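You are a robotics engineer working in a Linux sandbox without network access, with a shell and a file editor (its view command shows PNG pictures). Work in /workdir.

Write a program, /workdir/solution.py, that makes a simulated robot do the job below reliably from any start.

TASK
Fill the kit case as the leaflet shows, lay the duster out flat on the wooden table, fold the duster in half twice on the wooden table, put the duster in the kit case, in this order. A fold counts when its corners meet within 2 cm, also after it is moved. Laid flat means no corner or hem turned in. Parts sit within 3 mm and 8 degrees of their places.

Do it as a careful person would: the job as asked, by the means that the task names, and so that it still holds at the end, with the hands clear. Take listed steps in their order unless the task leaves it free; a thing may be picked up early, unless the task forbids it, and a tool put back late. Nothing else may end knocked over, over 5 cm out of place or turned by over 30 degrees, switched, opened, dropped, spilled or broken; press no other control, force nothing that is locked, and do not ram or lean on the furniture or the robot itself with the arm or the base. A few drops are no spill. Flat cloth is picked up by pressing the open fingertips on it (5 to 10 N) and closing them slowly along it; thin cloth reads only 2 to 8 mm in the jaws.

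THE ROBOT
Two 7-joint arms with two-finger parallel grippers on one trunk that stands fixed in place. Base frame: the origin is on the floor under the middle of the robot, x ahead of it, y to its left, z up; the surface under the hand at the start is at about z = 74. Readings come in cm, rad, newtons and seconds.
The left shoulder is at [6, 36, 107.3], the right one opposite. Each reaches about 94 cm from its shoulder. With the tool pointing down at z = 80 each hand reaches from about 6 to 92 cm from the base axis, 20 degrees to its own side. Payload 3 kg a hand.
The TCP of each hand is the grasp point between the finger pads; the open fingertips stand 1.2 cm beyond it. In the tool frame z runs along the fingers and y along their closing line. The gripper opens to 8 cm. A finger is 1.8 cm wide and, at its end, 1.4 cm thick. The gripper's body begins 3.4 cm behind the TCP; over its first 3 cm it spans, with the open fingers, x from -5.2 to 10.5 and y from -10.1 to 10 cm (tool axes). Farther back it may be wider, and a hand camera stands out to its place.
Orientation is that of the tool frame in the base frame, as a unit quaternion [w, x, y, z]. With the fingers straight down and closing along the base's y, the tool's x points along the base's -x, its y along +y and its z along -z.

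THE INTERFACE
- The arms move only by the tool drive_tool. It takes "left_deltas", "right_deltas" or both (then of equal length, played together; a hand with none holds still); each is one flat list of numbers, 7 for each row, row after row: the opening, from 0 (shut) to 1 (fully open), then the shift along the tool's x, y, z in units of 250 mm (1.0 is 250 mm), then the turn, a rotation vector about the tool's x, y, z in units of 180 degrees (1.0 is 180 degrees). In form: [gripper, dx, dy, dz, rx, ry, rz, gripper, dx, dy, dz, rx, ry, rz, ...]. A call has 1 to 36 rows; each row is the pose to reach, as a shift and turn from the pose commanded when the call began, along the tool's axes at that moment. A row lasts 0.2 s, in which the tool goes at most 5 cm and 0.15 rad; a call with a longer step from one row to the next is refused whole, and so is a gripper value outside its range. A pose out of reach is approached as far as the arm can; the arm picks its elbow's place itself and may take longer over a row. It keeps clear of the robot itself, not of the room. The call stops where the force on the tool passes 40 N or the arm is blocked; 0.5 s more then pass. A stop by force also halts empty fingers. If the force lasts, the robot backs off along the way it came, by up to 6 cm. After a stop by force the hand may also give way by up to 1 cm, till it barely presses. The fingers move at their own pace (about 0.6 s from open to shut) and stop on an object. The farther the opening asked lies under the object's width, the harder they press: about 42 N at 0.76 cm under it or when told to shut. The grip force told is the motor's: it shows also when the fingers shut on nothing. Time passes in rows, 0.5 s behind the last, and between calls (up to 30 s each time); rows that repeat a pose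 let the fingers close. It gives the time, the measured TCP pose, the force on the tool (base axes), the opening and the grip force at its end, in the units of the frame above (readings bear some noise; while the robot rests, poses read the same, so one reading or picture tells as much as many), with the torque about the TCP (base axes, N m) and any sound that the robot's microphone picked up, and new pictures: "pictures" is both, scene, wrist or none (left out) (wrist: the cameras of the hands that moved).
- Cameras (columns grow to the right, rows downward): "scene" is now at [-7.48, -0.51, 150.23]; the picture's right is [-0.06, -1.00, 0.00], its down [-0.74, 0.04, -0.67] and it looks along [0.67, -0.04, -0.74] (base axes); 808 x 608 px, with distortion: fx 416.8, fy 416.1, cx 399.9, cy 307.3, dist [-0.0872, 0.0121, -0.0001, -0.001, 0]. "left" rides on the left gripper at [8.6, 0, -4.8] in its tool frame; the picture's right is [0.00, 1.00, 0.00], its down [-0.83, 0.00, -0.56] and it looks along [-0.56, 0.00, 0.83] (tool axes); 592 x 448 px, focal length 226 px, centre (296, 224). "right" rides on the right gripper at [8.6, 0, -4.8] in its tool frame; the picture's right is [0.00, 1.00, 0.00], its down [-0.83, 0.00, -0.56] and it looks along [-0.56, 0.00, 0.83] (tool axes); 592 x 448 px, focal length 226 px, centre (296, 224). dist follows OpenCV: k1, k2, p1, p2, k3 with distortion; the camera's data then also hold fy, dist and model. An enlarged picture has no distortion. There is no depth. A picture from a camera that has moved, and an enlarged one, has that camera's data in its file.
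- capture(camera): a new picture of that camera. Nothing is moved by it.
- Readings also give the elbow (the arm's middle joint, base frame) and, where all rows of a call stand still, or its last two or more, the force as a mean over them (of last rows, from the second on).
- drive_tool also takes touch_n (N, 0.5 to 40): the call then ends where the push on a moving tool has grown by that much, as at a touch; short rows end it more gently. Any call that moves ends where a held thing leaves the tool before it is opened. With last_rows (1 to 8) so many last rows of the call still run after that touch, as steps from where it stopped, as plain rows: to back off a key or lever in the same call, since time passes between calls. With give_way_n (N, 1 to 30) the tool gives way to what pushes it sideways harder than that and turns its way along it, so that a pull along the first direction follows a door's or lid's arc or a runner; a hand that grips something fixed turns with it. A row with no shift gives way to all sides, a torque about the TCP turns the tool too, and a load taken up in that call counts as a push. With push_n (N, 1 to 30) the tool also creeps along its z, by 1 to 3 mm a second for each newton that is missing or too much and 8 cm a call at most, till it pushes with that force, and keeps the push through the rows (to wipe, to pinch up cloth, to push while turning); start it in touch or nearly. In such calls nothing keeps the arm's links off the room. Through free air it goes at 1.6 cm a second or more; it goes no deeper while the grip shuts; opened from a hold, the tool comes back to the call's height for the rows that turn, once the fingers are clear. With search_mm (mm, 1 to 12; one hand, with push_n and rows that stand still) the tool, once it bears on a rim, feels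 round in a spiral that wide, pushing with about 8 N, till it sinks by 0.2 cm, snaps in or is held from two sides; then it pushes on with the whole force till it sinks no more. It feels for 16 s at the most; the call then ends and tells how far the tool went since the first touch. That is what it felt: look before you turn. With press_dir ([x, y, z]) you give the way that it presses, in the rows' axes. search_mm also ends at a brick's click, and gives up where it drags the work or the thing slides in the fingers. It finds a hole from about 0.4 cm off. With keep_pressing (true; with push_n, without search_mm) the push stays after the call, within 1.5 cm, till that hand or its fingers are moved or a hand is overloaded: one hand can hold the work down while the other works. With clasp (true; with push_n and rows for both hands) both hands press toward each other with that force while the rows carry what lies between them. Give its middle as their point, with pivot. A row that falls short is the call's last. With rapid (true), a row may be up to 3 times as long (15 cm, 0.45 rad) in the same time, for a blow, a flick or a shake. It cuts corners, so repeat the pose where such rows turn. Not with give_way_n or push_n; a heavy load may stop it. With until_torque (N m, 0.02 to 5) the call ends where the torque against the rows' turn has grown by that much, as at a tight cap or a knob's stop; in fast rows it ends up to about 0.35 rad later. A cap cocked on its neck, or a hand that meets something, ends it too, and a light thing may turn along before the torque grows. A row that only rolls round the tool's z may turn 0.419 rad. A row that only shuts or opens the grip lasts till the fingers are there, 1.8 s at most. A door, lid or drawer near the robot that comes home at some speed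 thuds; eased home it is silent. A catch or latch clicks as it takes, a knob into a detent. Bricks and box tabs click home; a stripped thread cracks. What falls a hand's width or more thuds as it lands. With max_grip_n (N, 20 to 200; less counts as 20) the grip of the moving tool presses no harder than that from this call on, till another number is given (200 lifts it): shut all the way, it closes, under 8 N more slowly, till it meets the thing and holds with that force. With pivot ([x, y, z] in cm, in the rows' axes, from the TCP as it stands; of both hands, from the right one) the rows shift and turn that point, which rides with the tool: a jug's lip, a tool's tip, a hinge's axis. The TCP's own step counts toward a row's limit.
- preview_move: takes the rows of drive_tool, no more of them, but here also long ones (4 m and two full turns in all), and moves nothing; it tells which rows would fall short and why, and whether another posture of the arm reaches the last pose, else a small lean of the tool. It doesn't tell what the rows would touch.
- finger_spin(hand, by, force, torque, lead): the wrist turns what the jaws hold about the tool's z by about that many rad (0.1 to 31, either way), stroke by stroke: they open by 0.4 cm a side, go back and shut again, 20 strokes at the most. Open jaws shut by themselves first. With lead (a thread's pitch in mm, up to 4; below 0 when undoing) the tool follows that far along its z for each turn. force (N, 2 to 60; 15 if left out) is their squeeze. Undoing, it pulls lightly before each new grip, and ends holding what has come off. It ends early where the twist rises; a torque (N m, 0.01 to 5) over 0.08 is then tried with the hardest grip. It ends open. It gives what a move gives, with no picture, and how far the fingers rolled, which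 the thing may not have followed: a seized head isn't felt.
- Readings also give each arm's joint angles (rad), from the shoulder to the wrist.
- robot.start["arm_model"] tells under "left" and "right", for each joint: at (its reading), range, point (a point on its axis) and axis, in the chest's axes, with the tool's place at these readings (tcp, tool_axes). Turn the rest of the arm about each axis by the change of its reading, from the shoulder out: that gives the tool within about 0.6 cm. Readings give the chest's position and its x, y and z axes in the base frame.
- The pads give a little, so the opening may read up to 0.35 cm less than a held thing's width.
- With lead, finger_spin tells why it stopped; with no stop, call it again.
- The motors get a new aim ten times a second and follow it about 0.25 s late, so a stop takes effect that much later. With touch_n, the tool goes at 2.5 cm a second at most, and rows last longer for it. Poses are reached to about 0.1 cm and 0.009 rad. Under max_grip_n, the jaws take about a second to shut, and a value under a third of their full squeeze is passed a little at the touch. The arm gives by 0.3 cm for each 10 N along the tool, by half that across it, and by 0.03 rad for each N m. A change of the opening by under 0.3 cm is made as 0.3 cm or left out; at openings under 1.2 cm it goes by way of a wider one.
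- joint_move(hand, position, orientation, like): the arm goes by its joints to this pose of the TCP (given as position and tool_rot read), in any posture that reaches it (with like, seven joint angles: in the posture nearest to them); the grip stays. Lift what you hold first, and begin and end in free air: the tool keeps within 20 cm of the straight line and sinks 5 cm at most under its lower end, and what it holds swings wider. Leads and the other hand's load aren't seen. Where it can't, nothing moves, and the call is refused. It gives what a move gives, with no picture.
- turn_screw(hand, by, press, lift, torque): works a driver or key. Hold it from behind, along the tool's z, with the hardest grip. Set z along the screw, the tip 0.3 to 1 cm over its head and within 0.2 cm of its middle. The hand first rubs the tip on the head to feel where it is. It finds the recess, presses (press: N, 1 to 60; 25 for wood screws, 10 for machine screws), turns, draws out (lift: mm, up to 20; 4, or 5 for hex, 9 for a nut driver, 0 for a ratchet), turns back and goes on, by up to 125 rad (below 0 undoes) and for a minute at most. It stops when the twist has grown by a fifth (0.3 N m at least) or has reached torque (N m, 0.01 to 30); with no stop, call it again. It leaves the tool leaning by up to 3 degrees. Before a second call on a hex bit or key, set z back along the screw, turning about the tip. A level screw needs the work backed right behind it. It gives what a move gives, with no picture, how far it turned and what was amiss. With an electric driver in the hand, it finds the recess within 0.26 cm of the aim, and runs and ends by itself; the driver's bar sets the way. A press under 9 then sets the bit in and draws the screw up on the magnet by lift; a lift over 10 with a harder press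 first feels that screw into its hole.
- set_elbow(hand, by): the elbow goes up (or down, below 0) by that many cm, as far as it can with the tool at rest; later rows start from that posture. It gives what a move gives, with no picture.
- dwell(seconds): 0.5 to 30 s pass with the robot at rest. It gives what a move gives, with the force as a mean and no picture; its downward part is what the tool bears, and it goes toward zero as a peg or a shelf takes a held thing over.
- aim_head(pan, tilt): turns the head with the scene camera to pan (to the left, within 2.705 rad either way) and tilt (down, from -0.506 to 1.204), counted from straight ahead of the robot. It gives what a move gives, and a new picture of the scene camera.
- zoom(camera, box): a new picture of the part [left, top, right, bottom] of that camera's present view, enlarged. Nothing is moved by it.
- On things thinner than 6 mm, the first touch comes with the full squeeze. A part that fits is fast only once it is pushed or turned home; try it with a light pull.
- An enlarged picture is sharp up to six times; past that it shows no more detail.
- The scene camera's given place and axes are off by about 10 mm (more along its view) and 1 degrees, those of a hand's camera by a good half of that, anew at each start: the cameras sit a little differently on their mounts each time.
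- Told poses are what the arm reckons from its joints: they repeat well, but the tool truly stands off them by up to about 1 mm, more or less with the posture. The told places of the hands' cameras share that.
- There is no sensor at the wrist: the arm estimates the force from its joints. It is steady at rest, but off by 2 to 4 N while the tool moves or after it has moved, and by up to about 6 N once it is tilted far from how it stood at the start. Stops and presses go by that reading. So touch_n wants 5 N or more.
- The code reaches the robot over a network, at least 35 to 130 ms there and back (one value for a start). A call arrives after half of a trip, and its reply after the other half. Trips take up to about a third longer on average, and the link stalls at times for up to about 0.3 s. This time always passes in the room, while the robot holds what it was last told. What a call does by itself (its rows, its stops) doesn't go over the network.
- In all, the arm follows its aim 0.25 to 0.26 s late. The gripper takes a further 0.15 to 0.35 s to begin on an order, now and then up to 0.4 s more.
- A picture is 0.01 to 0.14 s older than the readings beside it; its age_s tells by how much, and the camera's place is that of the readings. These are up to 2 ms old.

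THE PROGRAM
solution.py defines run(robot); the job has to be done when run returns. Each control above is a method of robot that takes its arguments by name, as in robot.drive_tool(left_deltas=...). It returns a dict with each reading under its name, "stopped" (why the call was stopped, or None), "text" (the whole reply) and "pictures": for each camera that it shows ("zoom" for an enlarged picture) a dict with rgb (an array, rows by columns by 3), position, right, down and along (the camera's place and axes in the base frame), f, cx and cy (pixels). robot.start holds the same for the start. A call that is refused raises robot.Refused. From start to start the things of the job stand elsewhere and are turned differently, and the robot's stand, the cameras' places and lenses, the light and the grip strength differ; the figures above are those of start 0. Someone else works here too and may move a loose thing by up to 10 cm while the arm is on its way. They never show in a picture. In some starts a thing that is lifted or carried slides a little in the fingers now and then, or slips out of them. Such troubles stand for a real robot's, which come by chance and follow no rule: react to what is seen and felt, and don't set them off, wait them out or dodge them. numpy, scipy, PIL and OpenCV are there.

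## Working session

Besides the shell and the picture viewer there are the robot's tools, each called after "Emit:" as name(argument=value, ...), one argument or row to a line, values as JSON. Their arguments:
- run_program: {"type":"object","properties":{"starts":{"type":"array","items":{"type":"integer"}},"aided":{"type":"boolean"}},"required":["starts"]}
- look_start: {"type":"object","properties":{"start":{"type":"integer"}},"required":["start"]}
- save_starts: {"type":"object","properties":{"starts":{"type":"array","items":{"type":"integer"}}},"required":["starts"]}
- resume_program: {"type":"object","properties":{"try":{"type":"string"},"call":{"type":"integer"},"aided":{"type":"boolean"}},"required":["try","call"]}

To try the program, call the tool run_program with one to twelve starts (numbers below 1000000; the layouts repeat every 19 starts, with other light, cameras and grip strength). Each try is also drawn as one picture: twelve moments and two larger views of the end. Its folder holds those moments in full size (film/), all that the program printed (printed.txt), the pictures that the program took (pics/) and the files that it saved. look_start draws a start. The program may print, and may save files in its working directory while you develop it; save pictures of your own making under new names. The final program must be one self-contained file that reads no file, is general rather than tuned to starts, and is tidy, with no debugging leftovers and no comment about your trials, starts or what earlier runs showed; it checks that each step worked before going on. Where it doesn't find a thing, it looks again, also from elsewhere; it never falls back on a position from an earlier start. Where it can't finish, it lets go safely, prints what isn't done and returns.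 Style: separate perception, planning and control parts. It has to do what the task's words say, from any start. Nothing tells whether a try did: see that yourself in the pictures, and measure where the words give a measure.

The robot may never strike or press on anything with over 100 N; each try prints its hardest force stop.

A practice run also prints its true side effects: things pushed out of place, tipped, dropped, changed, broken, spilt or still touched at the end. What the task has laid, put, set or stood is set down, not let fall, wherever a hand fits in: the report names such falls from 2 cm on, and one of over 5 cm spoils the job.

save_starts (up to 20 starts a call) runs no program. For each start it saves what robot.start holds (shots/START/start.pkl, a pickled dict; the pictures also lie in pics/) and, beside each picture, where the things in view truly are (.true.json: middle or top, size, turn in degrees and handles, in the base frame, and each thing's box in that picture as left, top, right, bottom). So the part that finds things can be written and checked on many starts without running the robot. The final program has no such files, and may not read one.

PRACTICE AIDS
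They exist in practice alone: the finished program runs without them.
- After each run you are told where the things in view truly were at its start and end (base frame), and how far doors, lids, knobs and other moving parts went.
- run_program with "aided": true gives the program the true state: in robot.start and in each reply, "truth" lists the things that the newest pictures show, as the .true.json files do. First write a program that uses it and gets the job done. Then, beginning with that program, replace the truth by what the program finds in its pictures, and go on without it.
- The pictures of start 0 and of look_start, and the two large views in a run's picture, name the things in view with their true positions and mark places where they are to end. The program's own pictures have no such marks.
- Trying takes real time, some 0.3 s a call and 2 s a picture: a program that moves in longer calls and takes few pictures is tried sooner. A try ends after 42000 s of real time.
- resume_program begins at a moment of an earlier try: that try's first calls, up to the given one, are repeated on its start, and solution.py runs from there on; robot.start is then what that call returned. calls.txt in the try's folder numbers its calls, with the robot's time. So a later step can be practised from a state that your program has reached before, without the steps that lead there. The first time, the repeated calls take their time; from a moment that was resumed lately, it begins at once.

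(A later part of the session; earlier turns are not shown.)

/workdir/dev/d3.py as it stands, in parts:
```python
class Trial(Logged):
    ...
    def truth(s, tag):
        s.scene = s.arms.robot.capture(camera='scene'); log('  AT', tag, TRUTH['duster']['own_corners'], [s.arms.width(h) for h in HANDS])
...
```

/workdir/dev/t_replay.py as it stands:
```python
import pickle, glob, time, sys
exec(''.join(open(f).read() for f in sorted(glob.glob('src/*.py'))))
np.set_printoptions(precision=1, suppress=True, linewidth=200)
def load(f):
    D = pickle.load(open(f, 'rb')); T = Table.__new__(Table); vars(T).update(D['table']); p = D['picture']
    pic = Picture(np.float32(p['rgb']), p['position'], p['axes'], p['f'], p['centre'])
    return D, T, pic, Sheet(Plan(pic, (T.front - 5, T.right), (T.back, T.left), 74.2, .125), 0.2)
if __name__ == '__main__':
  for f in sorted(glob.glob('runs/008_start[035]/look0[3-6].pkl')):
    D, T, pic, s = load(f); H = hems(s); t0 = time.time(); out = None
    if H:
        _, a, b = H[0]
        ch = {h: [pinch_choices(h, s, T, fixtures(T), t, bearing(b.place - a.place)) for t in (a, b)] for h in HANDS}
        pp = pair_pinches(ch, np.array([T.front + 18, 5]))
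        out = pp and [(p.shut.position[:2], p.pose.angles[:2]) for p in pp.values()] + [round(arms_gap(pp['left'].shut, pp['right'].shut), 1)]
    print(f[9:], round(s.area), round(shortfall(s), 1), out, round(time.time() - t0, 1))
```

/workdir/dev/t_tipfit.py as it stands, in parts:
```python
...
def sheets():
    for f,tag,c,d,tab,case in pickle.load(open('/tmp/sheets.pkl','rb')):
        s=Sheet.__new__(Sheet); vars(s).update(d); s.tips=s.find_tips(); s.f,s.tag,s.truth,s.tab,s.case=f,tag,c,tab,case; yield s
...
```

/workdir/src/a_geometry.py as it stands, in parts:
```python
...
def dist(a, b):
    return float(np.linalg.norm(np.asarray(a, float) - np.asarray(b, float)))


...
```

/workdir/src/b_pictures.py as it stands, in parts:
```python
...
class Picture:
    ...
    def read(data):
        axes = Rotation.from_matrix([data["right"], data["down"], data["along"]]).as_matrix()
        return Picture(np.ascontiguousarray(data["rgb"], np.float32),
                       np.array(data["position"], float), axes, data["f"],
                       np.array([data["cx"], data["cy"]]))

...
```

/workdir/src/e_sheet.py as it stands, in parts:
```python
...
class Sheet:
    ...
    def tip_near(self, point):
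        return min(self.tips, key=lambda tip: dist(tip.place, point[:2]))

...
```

View /workdir/v/a.png

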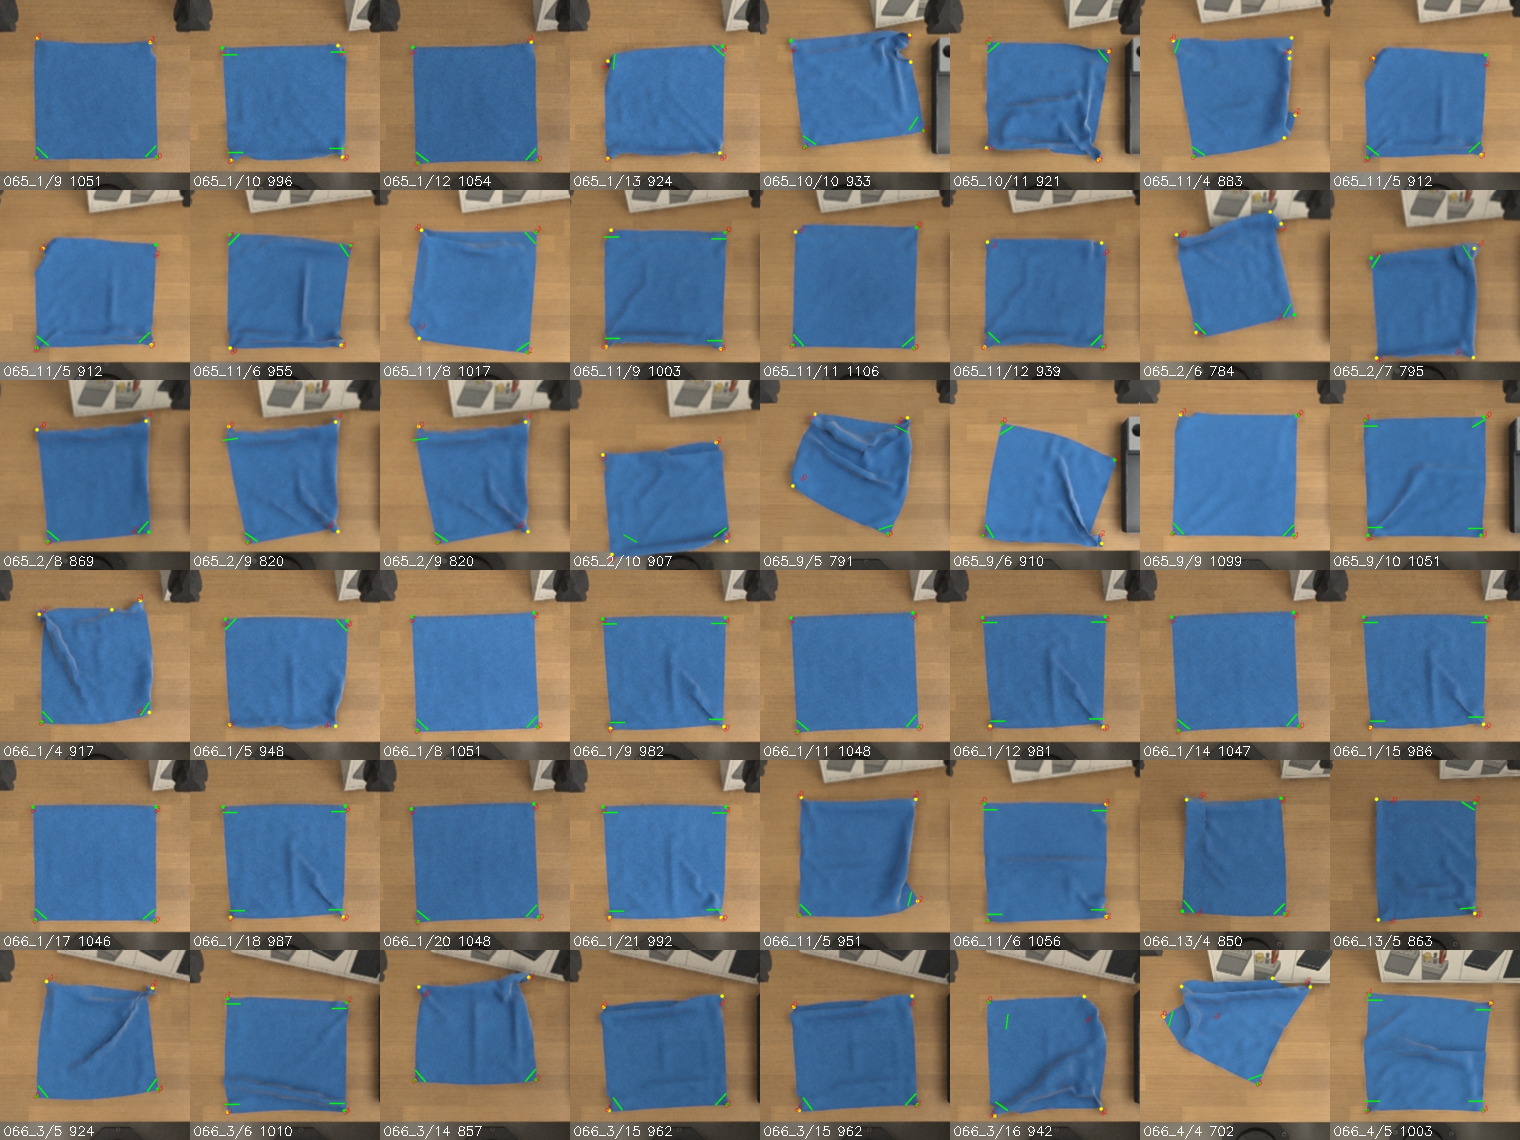

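```bash
cd /workdir && for s in 0 1 9 15; do echo "== $s"; grep -B4 -m2 CARRYFAIL runs/067_start$s/log.txt | head -0; awk '/^PINCH/{p=$0} /CARRYFAIL/{print substr(p,1,200); for(i=n-6;i<=n;i++) print substr(L[i],1,230)} {n++; L[n]=$0}' runs/067_start$s/log.txt | head -8; done; echo; grep -h -B3 NOPINCH runs/067_start{4,8,9,10}/log.txt | grep -E "PREVIEW|NOPINCH" | cut -c1-250 | head -30
```

```text
== 0
PINCH away 0.0 {'left': 0.12, 'right': 0.23} [(7.5, 0.0, [-50, 12, 0], 24, 0.422), (7.5, 0.0, [41, -12, 0], 39, 0.761)]
   #229 t=425.4 r1 {'max_grip_n': 200} l [39.92 14.35 75.99] a=[-50  12   0] F=[ 0 -2  0] w=0.12 e=-3 | r [69.79 12.44 75.94] a=[ 41 -12   0] F=[0 0 1] w=0.23 e=-6 
PINCH away 0.0 {'left': 0.12, 'right': 0.23} [(7.5, 0.0, [-50, 12, 0], 24, 0.422), (7.5, 0.0, [41, -12, 0], 39, 0.761)]
   #230 t=429.4 r20  l [ 44.64  20.07 107.03] a=[-121   12    0] F=[-2 -2  1] w=0.0 e=6 | r [ 52.77  -8.56 106.96] a=[-30 -12   0] F=[2 2 0] w=0.23 e=1 STOP in row 18 (left hand): the held thing left the tool; the commanded pose i
   #232 t=433.7 r18  l [ 33.95  41.97 112.01] a=[0 0 0] F=[-3 -2  1] w=0.0 e=11 
   #233 t=438.9 r22  r [53.24  4.95 78.42] a=[45  0  0] F=[0 0 1] w=0.23 e=-8 
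   #234 t=444.5 r1  r [53.24  4.95 78.42] a=[45  0  0] F=[0 0 1] w=7.03 e=-8 
   #235 t=445.4 r2  r [53.27  5.01 81.98] a=[45  0  0] F=[ 1  1 -2] w=7.03 e=-8 
== 1
PINCH away 0.0 {'left': 1.18, 'right': 0.33} [(7.5, 0.0, [317, -12, 0], 35, 0.71), (5.0, 7.0, [13, 12, 0], 29, 0.517)]
   #270 t=543.9 r2  l [69.79 19.21 75.66] a=[42  0  0] F=[-1  0  1] w=0.26 e=6 | r [ 69.79 -11.21  75.66] a=[98  0  0] F=[2 2 2] w=0.0 e=-2 
   #271 t=545.0 r3  r [ 69.75 -11.26  88.02] a=[98  0  0] F=[ 3 -1 -2] w=0.0 e=-2 
   #273 t=549.5 r15  r [ 28.15 -56.95 113.84] a=[0 0 0] F=[ 2  1 -2] w=0.0 e=-8 
   #274 t=551.3 r6  l [ 69.83  19.11 100.04] a=[42  0  0] F=[ 0  0 -1] w=0.26 e=4 
   #275 t=556.9 r24  l [53.3   4.96 78.39] a=[-50   0   0] F=[-1 -1  1] w=0.26 e=9 
   #276 t=558.2 r1  l [53.3   5.01 78.33] a=[-50   0   0] F=[-1  0 -1] w=6.96 e=9 
   #277 t=559.2 r2  l [53.23  5.   82.04] a=[-50   0   0] F=[-1 -1 -1] w=6.96 e=9 
== 9
PINCH away 0.0 {'left': 0.34, 'right': 0.18} [(7.5, 0.0, [321, -12, 0], 43, 0.784), (7.5, 0.0, [50, 0, 0], 17, 0.339)]
   #415 t=775.8 r1 {'max_grip_n': 200} l [75.03 -7.9  76.15] a=[-39 -12   0] F=[1 0 0] w=0.34 e=2 | r [ 50.03 -10.51  75.81] a=[50  0  0] F=[1 0 0] w=0.18 e=-5 
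PINCH away 0.0 {'left': 0.34, 'right': 0.18} [(7.5, 0.0, [321, -12, 0], 43, 0.784), (7.5, 0.0, [50, 0, 0], 17, 0.339)]
   #416 t=779.2 r20  l [ 62.28   9.8  104.02] a=[ 15 -12   0] F=[ 1 -3 -3] w=0.34 e=0 | r [ 49.49 -11.52 103.94] a=[103   0   0] F=[0 1 0] w=0.0 e=2 STOP in row 15 (right hand): the held thing left the tool; the commanded pose is 
   #418 t=782.9 r15  r [ 27.98 -47.01 114.05] a=[0 0 0] F=[0 1 2] w=0.0 e=2 
   #419 t=787.7 r21  l [57.99  4.91 78.39] a=[-50   0   0] F=[-1 -1 -1] w=0.34 e=2 
   #420 t=789.2 r1  l [57.98  4.93 78.39] a=[-50   0   0] F=[-1 -1 -1] w=7.01 e=2 
   #421 t=790.2 r2  l [58.01  4.91 82.03] a=[-50   0   0] F=[ 0  0 -2] w=7.01 e=2 
== 15
PINCH away 0.0 {'left': 0.27, 'right': 0.35} [(7.5, 0.0, [-51, 12, 0], 13, 0.232), (7.5, 0.0, [40, -12, 0], 36, 0.674)]
   #400 t=868.0 r4 {'max_grip_n': 200} l [34.01 24.18 75.43] a=[-51  12   0] F=[0 1 2] w=0.27 e=-1 | r [59.17 22.38 75.4 ] a=[ 40 -12   0] F=[ 0 -1  0] w=0.35 e=-4 
   #401 t=868.8 r1 {'max_grip_n': 200} l [34.01 24.19 75.99] a=[-51  12   0] F=[0 0 2] w=0.27 e=-1 | r [59.14 22.34 75.95] a=[ 40 -12   0] F=[ 0 -1 -1] w=0.35 e=-5 
PINCH away 0.0 {'left': 0.27, 'right': 0.35} [(7.5, 0.0, [-51, 12, 0], 13, 0.232), (7.5, 0.0, [40, -12, 0], 36, 0.674)]
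   #402 t=871.3 r20  l [34.03 24.32 88.97] a=[-51  12   0] F=[1 0 1] w=0.27 e=7 | r [59.12 22.4  89.97] a=[ 40 -12   0] F=[ 0 -1 -1] w=0.35 e=-6  left hand out of reach, approached as far as the arm can: row 5 (row 5: the arm woul
   #403 t=876.9 r24  l [42.99 17.5  76.82] a=[-138   10   -6] F=[1 1 1] w=0.27 e=-7 | r [43.18 -7.71 77.04] a=[-45 -12   0] F=[ 1 -1  1] w=0.35 e=-2 
   #404 t=878.6 r1  l [42.99 17.5  76.83] a=[-138   10   -6] F=[1 1 2] w=7.02 e=-7 | r [43.16 -7.71 77.04] a=[-45 -12   0] F=[ 0 -1  1] w=6.97 e=-2 
   #405 t=879.8 r3  l [42.96 17.53 82.02] a=[-138   10   -6] F=[2 1 2] w=7.02 e=-5 | r [43.18 -7.69 81.97] a=[-45 -12   0] F=[1 0 0] w=6.97 e=-1 

NOPINCH away 3.0 {'left': 0.0} [(7.5, 7.0, [328, -12, 0], 25, 1.337)]
   PREVIEW left hand would fall short: row 2, 3 (row 2: the arm would meet the other arm; short by 0.6 cm and 0.0 rad; another posture of the arm reaches the last pose)
   PREVIEW right hand would fall short: row 3 (row 3: the arm would meet the other arm; short by 1.0 cm and 0.0 rad; another posture of the arm reaches the last pose)
   PREVIEW left hand would fall short: row 3, 4 (row 3: the arm would meet the other arm; short by 0.7 cm and 0.0 rad; another posture of the arm reaches the last pose)
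NOPINCH away 0.0 {'left': 8.0, 'right': 8.0} [(5.0, 7.0, [-10, 12, 0], 22, 1.344), (7.5, 7.0, [30, -12, 0], 28, 1.414)]
   PREVIEW left hand would fall short: row 4, 5, 6 (row 4: the arm would meet the other arm; short by 1.2 cm and 0.052 rad; another posture of the arm reaches the last pose)
   PREVIEW left hand would fall short: row 5, 6, 7 (row 5: the arm would meet the other arm; short by 0.9 cm and 0.035 rad; another posture of the arm reaches the last pose)
NOPINCH away 0.0 {'left': 8.0, 'right': 8.0} [(7.5, 0.0, [-48, 12, 0], 19, 1.34), (5.0, 7.0, [236, 24, 0], 24, 1.517)]
   PREVIEW left hand would fall short: row 3 (row 3: the arm would meet the other arm; short by 0.7 cm and 0.0 rad; no clear posture reaches the last pose from here; it does with the tool turned by [0.192, -0.157, -0.052] rad about the base axes)
NOPINCH away 3.0 {'left': 0.0} [(7.5, 0.0, [-40, 12, 0], 17, 1.339)]
   PREVIEW right hand would fall short: row 2 (row 2: the arm would meet the other arm; short by 1.3 cm and 0.017 rad; another posture of the arm reaches the last pose)
   PREVIEW right hand would fall short: row 3 (row 3: the arm would meet the other arm; short by 1.0 cm and 0.017 rad; another posture of the arm reaches the last pose)
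   PREVIEW left hand would fall short: row 3, 4, 5 (row 3: the arm would meet the other arm; short by 1.2 cm and 0.035 rad; another posture of the arm reaches the last pose)
NOPINCH away 0.0 {'left': 8.0, 'right': 8.0} [(7.5, 7.0, [-28, 12, 0], 18, 1.339), (5.0, 7.0, [65, -12, 0], 44, 1.515)]
NOPINCH away 0.0 {'left': 7.97, 'right': 7.99} [(5.0, 7.0, [5, 12, 0], 28, 1.34), (7.5, 7.0, [66, -12, 0], 46, 1.471)]
NOPINCH away 0.0 {'left': 7.99, 'right': 7.99} [(5.0, 7.0, [11, 12, 0], 27, 1.335), (7.5, 7.0, [57, -12, 0], 45, 1.473)]
   PREVIEW left hand would fall short: row 2, 3 (row 2: the arm would meet the other arm; short by 0.5 cm and 0.017 rad; another posture of the arm reaches the last pose)
   PREVIEW left hand would fall short: row 4 (row 4: the arm would meet the other arm; short by 19.1 cm and 0.0 rad; another posture of the arm reaches the last pose)
   PREVIEW left hand would fall short: row 3, 4 (row 3: the arm would meet the other arm; short by 0.6 cm and 0.017 rad; another posture of the arm reaches the last pose)
NOPINCH away 0.0 {'left': 7.96, 'right': 8.0} [(7.5, 0.0, [-48, 12, 0], 24, 1.337), (7.5, 0.0, [35, -12, 0], 39, 1.471)]
   PREVIEW left hand would fall short: row 2 (row 2: the arm would meet the other arm; short by 0.4 cm and 0.017 rad; another posture of the arm reaches the last pose)
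   PREVIEW left hand would fall short: row 4 (row 4: the arm would meet the other arm; short by 0.4 cm and 0.017 rad; another posture of the arm reaches the last pose)
NOPINCH toward 0.0 {'left': 7.96, 'right': 8.0} [(7.5, 0.0, [224, 0, 0], 23, 1.34), (7.5, 7.0, [70, -12, 0], 24, 1.47)]
```

```bash
cd /workdir && cat dev/t_tips.py dev/t_plans.py dev/t_hem2.py dev/strip.py | cut -c1-250
```

```text
exec(open('dev/t_replay.py').read().split("if __name__")[0])
out=[]
for run in ('047','053','054','065','066'):
  for f in sorted(glob.glob(f'runs/{run}_*/look*.pkl')):
    try: D=pickle.load(open(f,'rb'))
    except Exception: continue
    if D['tag'].startswith(('fold','stow')) or not D.get('truth'): continue
    T=Table.__new__(Table); vars(T).update(D['table']); p=D['picture']
    pic=Picture(np.float32(p['rgb']),p['position'],p['axes'],p['f'],p['centre'])
    plan=Plan(pic,(T.front-5,T.right),(T.back,T.left),74.2,.125); s=Sheet(plan,0.2)
    if not s.found: continue
    s.grey=np.float16(brightness(plan.rgb)); s.inside=np.float32(s.inside)
    lo=np.maximum(((s.outline.min(0)-5-s.low)/s.cell).astype(int),0); hi=((s.outline.max(0)+5-s.low)/s.cell).astype(int)
    s.grey=s.grey[lo[0]:hi[0],lo[1]:hi[1]].copy(); s.inside=s.inside[lo[0]:hi[0],lo[1]:hi[1]].copy(); s.low=s.low+lo*s.cell
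    d=dict(vars(s)); d.pop('tips')
    out.append((f,D['tag'],np.array(D['truth']['own_corners']),d,D['table'],D.get('case')))
pickle.dump(out,open('/tmp/sheets.pkl','wb')); print(len(out))
exec(open('dev/t_tipfit.py').read().split("if __name__=='__main__'")[0])
import collections; cnt=collections.Counter(); T0=time.time(); worst=0
for s in list(sheets())[-330::3]:
    if not(300<s.area<1060) or s.tag=='drag' or s.case is None: continue
    T=Table.__new__(Table); vars(T).update(s.tab); W=DusterWork.__new__(DusterWork); W.planner=DusterPlanner(T,Case(*s.case)); W.trailing={'toward':1,'away':-1}.get(s.tag,0)
    t0=time.time(); p=next(W.hem_plans(s,1.2),None); worst=max(worst,time.time()-t0)
    if p:
        D=[np.linalg.norm(s.truth[:,:2]-q.pose.position[:2],axis=1) for q in p.pinches.values()]; ok=max(d.min() for d in D)<4.5 and (D[0].argmin()-D[1].argmin())%2==1
    cnt[s.area>750,s.tag,p and ('away' if p.way>0 else 'toward',bool(ok))]+=1
for k in sorted(cnt,key=str): print(k,cnt[k])
print(time.time()-T0,worst)
exec(open('dev/t_tipfit.py').read().split("if __name__=='__main__'")[0])
S=[s for s in sheets() if 260<s.area<1040 and s.tag!='drag']
def good(s,a,b,r):
    D=[np.linalg.norm(s.truth[:,:2]-t.place,axis=1) for t in(a,b)]; k=[d.argmin() for d in D]
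    return max(d.min() for d in D)<r and (k[0]-k[1])%2==1
def cands(sheet):
    ends = [sheet.tip_at(tip.index + way * int(run / OUTLINE_STEP - 3)) for tip in sheet.tips if tip.crisp for way, run in zip((-1, 1), tip.runs)]
    ends = [end for end in ends if dist(end.place, sheet.tip_near(end.place).place) > 4]
    tr={'toward':1,'away':-1}.get(sheet.tag,0); out=[]
    for a,b in itertools.permutations(sheet.tips+ends,2):
        L=dist(a.place,b.place); count=(b.index-a.index)%len(sheet.outline)
        if 19<L<35.8 and count<len(sheet.outline)/2:
            xs=np.array([a.place[0],b.place[0]])-sheet.middle[0]
            out.append(([1,sum(dist(t.place,sheet.middle) for t in(a,b))/10,max(L-33.3,0),sum(np.clip(t.angle-92,0,50) for t in(a,b))/10,(tr*xs).max()/10,a.crisp+b.crisp,min(sheet.bulge(sheet.stretch(a.index,count)),8),max(33.3-L,0)/10,sum(np.clip(80
    return out
C=[cands(s) for s in S]; X=np.array([c[0] for k in C for c in k],float); y=np.array([(c[1]+0.+c[2])/2 for k in C for c in k])
for cols in ([0,1,2,3,4],[0,1,2,3,4,5],[0,1,2,3,4,5,6],list(range(9))):
    w,_=logit(X[:,cols],y); res=[]
    for lo,hi in((0,750),(750,2000)):
        B=[max(k,key=lambda c:np.array(c[0])[cols]@w) for s,k in zip(S,C) if k and lo<=s.area<hi]; res.append((sum(b[1] for b in B),sum(b[2] for b in B),len(B)))
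    print(w,res)
for lo,hi in((0,750),(750,2000)):
    r=[]
    for s in S:
        if lo<=s.area<hi:
            tr={'toward':1,'away':-1}.get(s.tag,0); H=[(c+(0.5-tr)*((a.place+b.place)/2-s.middle)[0]/8,a,b) for c,a,b in hems(s) if c<9]
            if H: _,a,b=min(H,key=lambda h:h[0]); r.append((good(s,a,b,2.5),good(s,a,b,5)))
    print('present',np.sum(r,0),len(r))
w,_=logit(X[:,:7],y); sc=[(max(np.array(c[0])[:7]@w for c in k),max(k,key=lambda c:np.array(c[0])[:7]@w)[2]) for s,k in zip(S,C) if k and s.area<750]
for lo in np.arange(-3,2,.5): q=[g for v,g in sc if lo<=v<lo+.5]; print(lo,len(q),q and round(np.mean(q),2),end=' | ')
import glob,sys,cv2,numpy as np
# strip.py RUN size cols start:first-last ...
run,S,cols=sys.argv[1],int(sys.argv[2]),int(sys.argv[3]); ims=[]
for a in sys.argv[4:]:
    st,r=a.split(':'); lo,hi=map(int,r.split('-'))
    for k in range(lo,hi+1):
        f=glob.glob(f'runs/{run}_start{st}/top_{k:02d}_*')
        if f: im=cv2.resize(cv2.imread(f[0]),(S,S),interpolation=cv2.INTER_AREA); cv2.putText(im,f"{st}/{f[0].split('top_')[1][:-4]}",(3,S-5),0,.45,(255,255,255),1); ims.append(im)
    while len(ims)%cols: ims.append(ims[0]*0)
cv2.imwrite('v/a.png',np.vstack([np.hstack(ims[k:k+cols]) for k in range(0,len(ims),cols)]))
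```

```bash
cd /workdir && for s in 5 6 7 8 10; do echo "== $s"; awk '/^CLOSE/{f=1} f&&/^(PINCH|LOOK)/{print substr($0,1,175)}' runs/067_start$s/log.txt | grep -v stow | head -5; done; grep -h "^LOOK" runs/06[567]_*/log.txt | python3 -c "
import sys,re,ast
R=[]
for l in sys.stdin:
    m=re.search(r'area (\d+) short (\S+) (\(.*\))',l)
    if m and int(m[1])>1020: R.append((int(m[1]),float(m[2]),ast.literal_eval(m[3])[1]))
print(' '.join(f'{a}/{s}:{o}' for a,s,o in sorted(R)[::2]))"
```

```text
== 5
PINCH drag 0.0 {'right': 0.27} [(5.5, 7.0, [-41, 12, 0], 21, 0.384)]
LOOK 11 drag t 438.2 call 237 area 187 short 13.1 ([[44.2, 5.8, 77.2], [48.3, -2.1, 74.1], [46.6, -2.9, 74.5], [42.5, 9.8, 74.7]], 0.19, 78.8)
PINCH drag 0.0 {'left': 0.29} [(7.5, 7.0, [252, 0, 0], 22, 0.426)]
LOOK 12 drag t 473.1 call 256 area 304 short 14.3 ([[46.8, 5.2, 74.6], [47.3, 30.2, 75.8], [48.3, 30.8, 77.9], [48.1, 11.0, 74.1]], 0.28, 78.9)
PINCH toward 0.0 {'left': 0.61, 'right': 0.4} [(7.5, 7.0, [28, 12, 0], 20, 0.349), (5.0, 7.0, [332, 0, 0], 26, 0.501)]
== 6
PINCH drag 0.0 {'left': 0.26} [(5.5, 7.0, [-43, 0, 0], 53, 0.969)]
LOOK 17 drag t 654.2 call 343 area 370 short 12.6 ([[53.4, 42.8, 75.1], [55.3, 42.1, 75.4], [52.1, 15.6, 74.5], [51.5, 11.2, 74.1]], 0.35, 77.8)
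PINCH toward 0.0 {'left': 0.26, 'right': 0.29} [(7.5, 0.0, [-101, 0, 0], 15, 0.279), (5.0, 7.0, [71, 0, 0], 44, 0.805)]
LOOK 18 toward t 693.2 call 361 area 211 short 16.9 ([[48.9, 16.3, 75.2], [50.3, 16.4, 75.1], [60.3, -10.2, 74.1], [56.8, -13.1, 74.4]], 0.22, 78.5)
PINCH drag 0.0 {'left': 0.54} [(7.5, 7.0, [-116, 0, 0], 14, 0.297)]
== 7
PINCH drag 0.0 {'left': 0.31} [(5.5, 7.0, [-47, 0, 0], 24, 0.433)]
LOOK 8 drag t 336.1 call 174 area 489 short 11.2 ([[62.3, -10.3, 74.4], [61.7, 11.2, 74.1], [58.6, 34.7, 76.5], [65.0, 8.3, 74.4]], 0.46, 77.3)
PINCH toward 0.0 {'left': 0.29, 'right': 0.33} [(7.5, 0.0, [-77, 0, 0], 20, 0.368), (5.0, 7.0, [354, 0, 0], 52, 0.96)]
LOOK 9 toward t 386.3 call 192 area 490 short 13.7 ([[61.5, -22.8, 75.2], [59.9, -13.8, 75.7], [57.2, 12.5, 74.6], [74.4, -2.4, 76.0]], 0.46, 77.9)
PINCH away 0.0 {'left': 0.59, 'right': 0.2} [(7.5, 7.0, [30, 0, 0], 20, 0.358), (7.5, 0.0, [7, 0, 0], 48, 0.859)]
== 8
PINCH drag 0.0 {'left': 0.42} [(5.5, 7.0, [-33, 12, 0], 30, 0.592)]
LOOK 17 drag t 606.1 call 357 area 337 short 13.2 ([[44.4, 18.8, 74.1], [46.6, 11.5, 74.2], [41.5, 41.4, 74.1], [51.0, 39.3, 74.1]], 0.32, 77.8)
PINCH toward 0.0 {'left': 0.22, 'right': 0.26} [(7.5, 0.0, [46, 12, 0], 25, 0.616), (5.0, 7.0, [67, 0, 0], 32, 0.599)]
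LOOK 18 toward t 647.6 call 375 area 489 short 15.4 ([[59.5, 4.9, 74.2], [40.2, -14.7, 74.1], [58.1, 6.7, 74.7], [39.7, 26.9, 74.1]], 0.47, 78.0)
PINCH away 0.0 {'left': 0.32, 'right': 0.32} [(7.5, 0.0, [0, 0, 0], 28, 0.55), (7.5, 0.0, [83, 12, 0], 23, 0.463)]
== 10
PINCH drag 0.0 {'left': 0.28} [(5.5, 7.0, [-48, 0, 0], 14, 0.251)]
LOOK 16 drag t 601.5 call 321 area 313 short 11.3 ([[47.6, 37.1, 74.1], [46.6, 11.6, 74.6], [51.1, 14.7, 74.1], [49.8, 31.5, 74.1]], 0.3, 78.8)
PINCH toward 0.0 {'left': 0.36, 'right': 0.36} [(7.5, 0.0, [-67, 12, 0], 21, 0.398), (5.0, 7.0, [39, 0, 0], 34, 0.672)]
LOOK 17 toward t 646.4 call 339 area 355 short 12.8 ([[47.4, 16.2, 74.7], [46.8, -8.2, 74.1], [57.1, -15.2, 74.1], [46.5, 10.5, 74.4]], 0.34, 77.7)
PINCH away 0.0 {'left': 0.56, 'right': 0.24} [(7.5, 7.0, [-113, 12, 0], 19, 0.426), (7.5, 0.0, [316, 0, 0], 21, 0.422)]
1024/1.6:0.93 1025/2.5:0.93 1029/1.4:0.93 1029/2.5:0.93 1030/1.4:0.93 1031/1.8:0.93 1032/1.4:0.95 1034/1.6:0.92 1035/1.9:0.94 1039/1.3:0.94 1039/2.3:0.94 1046/1.2:0.96 1047/1.2:0.95 1048/1.2:0.95 1050/1.2:0.95 1051/1.2:0.96 1051/1.3:0.95 1053/1.2:0.96 1054/1.2:0.96 1056/1.2:0.94 1059/1.2:0.96 1060/1.8:0.97 1062/1.1:0.96 1065/1.0:0.96 1067/1.1:0.97 1071/1.2:0.98 1073/1.0:0.97 1075/1.3:0.97 1077/0.8:0.97 1082/0.8:0.97 1084/0.9:0.98 1086/0.7:0.98 1089/1.0:0.98 1091/2.0:0.99 1092/0.7:0.99 1092/1.5:0.99 1094/1.0:0.98 1095/0.3:0.99 1095/0.5:0.98 1097/0.3:0.98 1097/0.3:1.0 1099/0.3:0.98 1099/1.0:1.0 1100/0.5:0.99 1102/0.3:1.0 1103/0.4:1.0 1105/0.3:1.0 1105/1.6:0.99 1106/0.3:1.0 1107/1.2:1.0 1112/0.3:1.0
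```

```bash
cd /workdir && cat > dev/t_clean.py <<'E'
exec(open('dev/t_tipfit.py').read().split("if __name__=='__main__'")[0])
import collections; cnt=collections.defaultdict(list)
for s in sheets():
    if s.tag in('away','toward') and s.area>780:
        o=np.argsort(s.truth[:,0]); 
        for name,ks in(('near',o[:2]),('far',o[2:])):
            for k in ks:
                c=s.truth[k]; t=s.tip_near(c); d=dist(t.place,c[:2])
                cnt[s.tag,name].append('clean' if d<0.9 and t.angle<108 else 'over' if c[2]>74.35 else 'under')
for k,v in cnt.items(): print(k,collections.Counter(v))
E
sed -i "s/for run in ('047','053','054','065','066')/for run in ('054','065','066','067')/" dev/t_tips.py; time python3 dev/t_tips.py; python3 dev/t_clean.py; sed -n 1,14p dev/t_tipfit.py | cut -c1-200
```

```text
639
('away', 'near') Counter({'clean': 190, 'under': 58, 'over': 30})
('away', 'far') Counter({'clean': 138, 'under': 85, 'over': 55})
('toward', 'near') Counter({'clean': 69, 'under': 25, 'over': 24})
('toward', 'far') Counter({'under': 58, 'clean': 48, 'over': 12})
exec(open('dev/t_replay.py').read().split("if __name__")[0])
np.set_printoptions(precision=2)
def sheets():
    for f,tag,c,d,tab,case in pickle.load(open('/tmp/sheets.pkl','rb')):
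        s=Sheet.__new__(Sheet); vars(s).update(d); s.tips=s.find_tips(); s.f,s.tag,s.truth,s.tab,s.case=f,tag,c,tab,case; yield s
def sidefit(s,index,n):
    sides=[s.stretch(index+4*way,n*way) for way in(-1,1)]
    ways=[unit(side[-5:].mean(0)-side[:5].mean(0)) for side in sides]
    across=[side@perp(way) for side,way in zip(sides,ways)]
    wob=[np.abs(v-v.mean()).max() for v in across]
    ang=np.degrees(np.arccos(np.clip(ways[0]@ways[1],-1,1)))
    try: apex=np.linalg.solve([perp(w) for w in ways],[v.mean() for v in across]); gap=dist(apex,s.outline[index])
    except Exception: gap=5
    return wob,ang,gap
real	2m17.411s
user	2m13.739s
sys	0m8.553s
```

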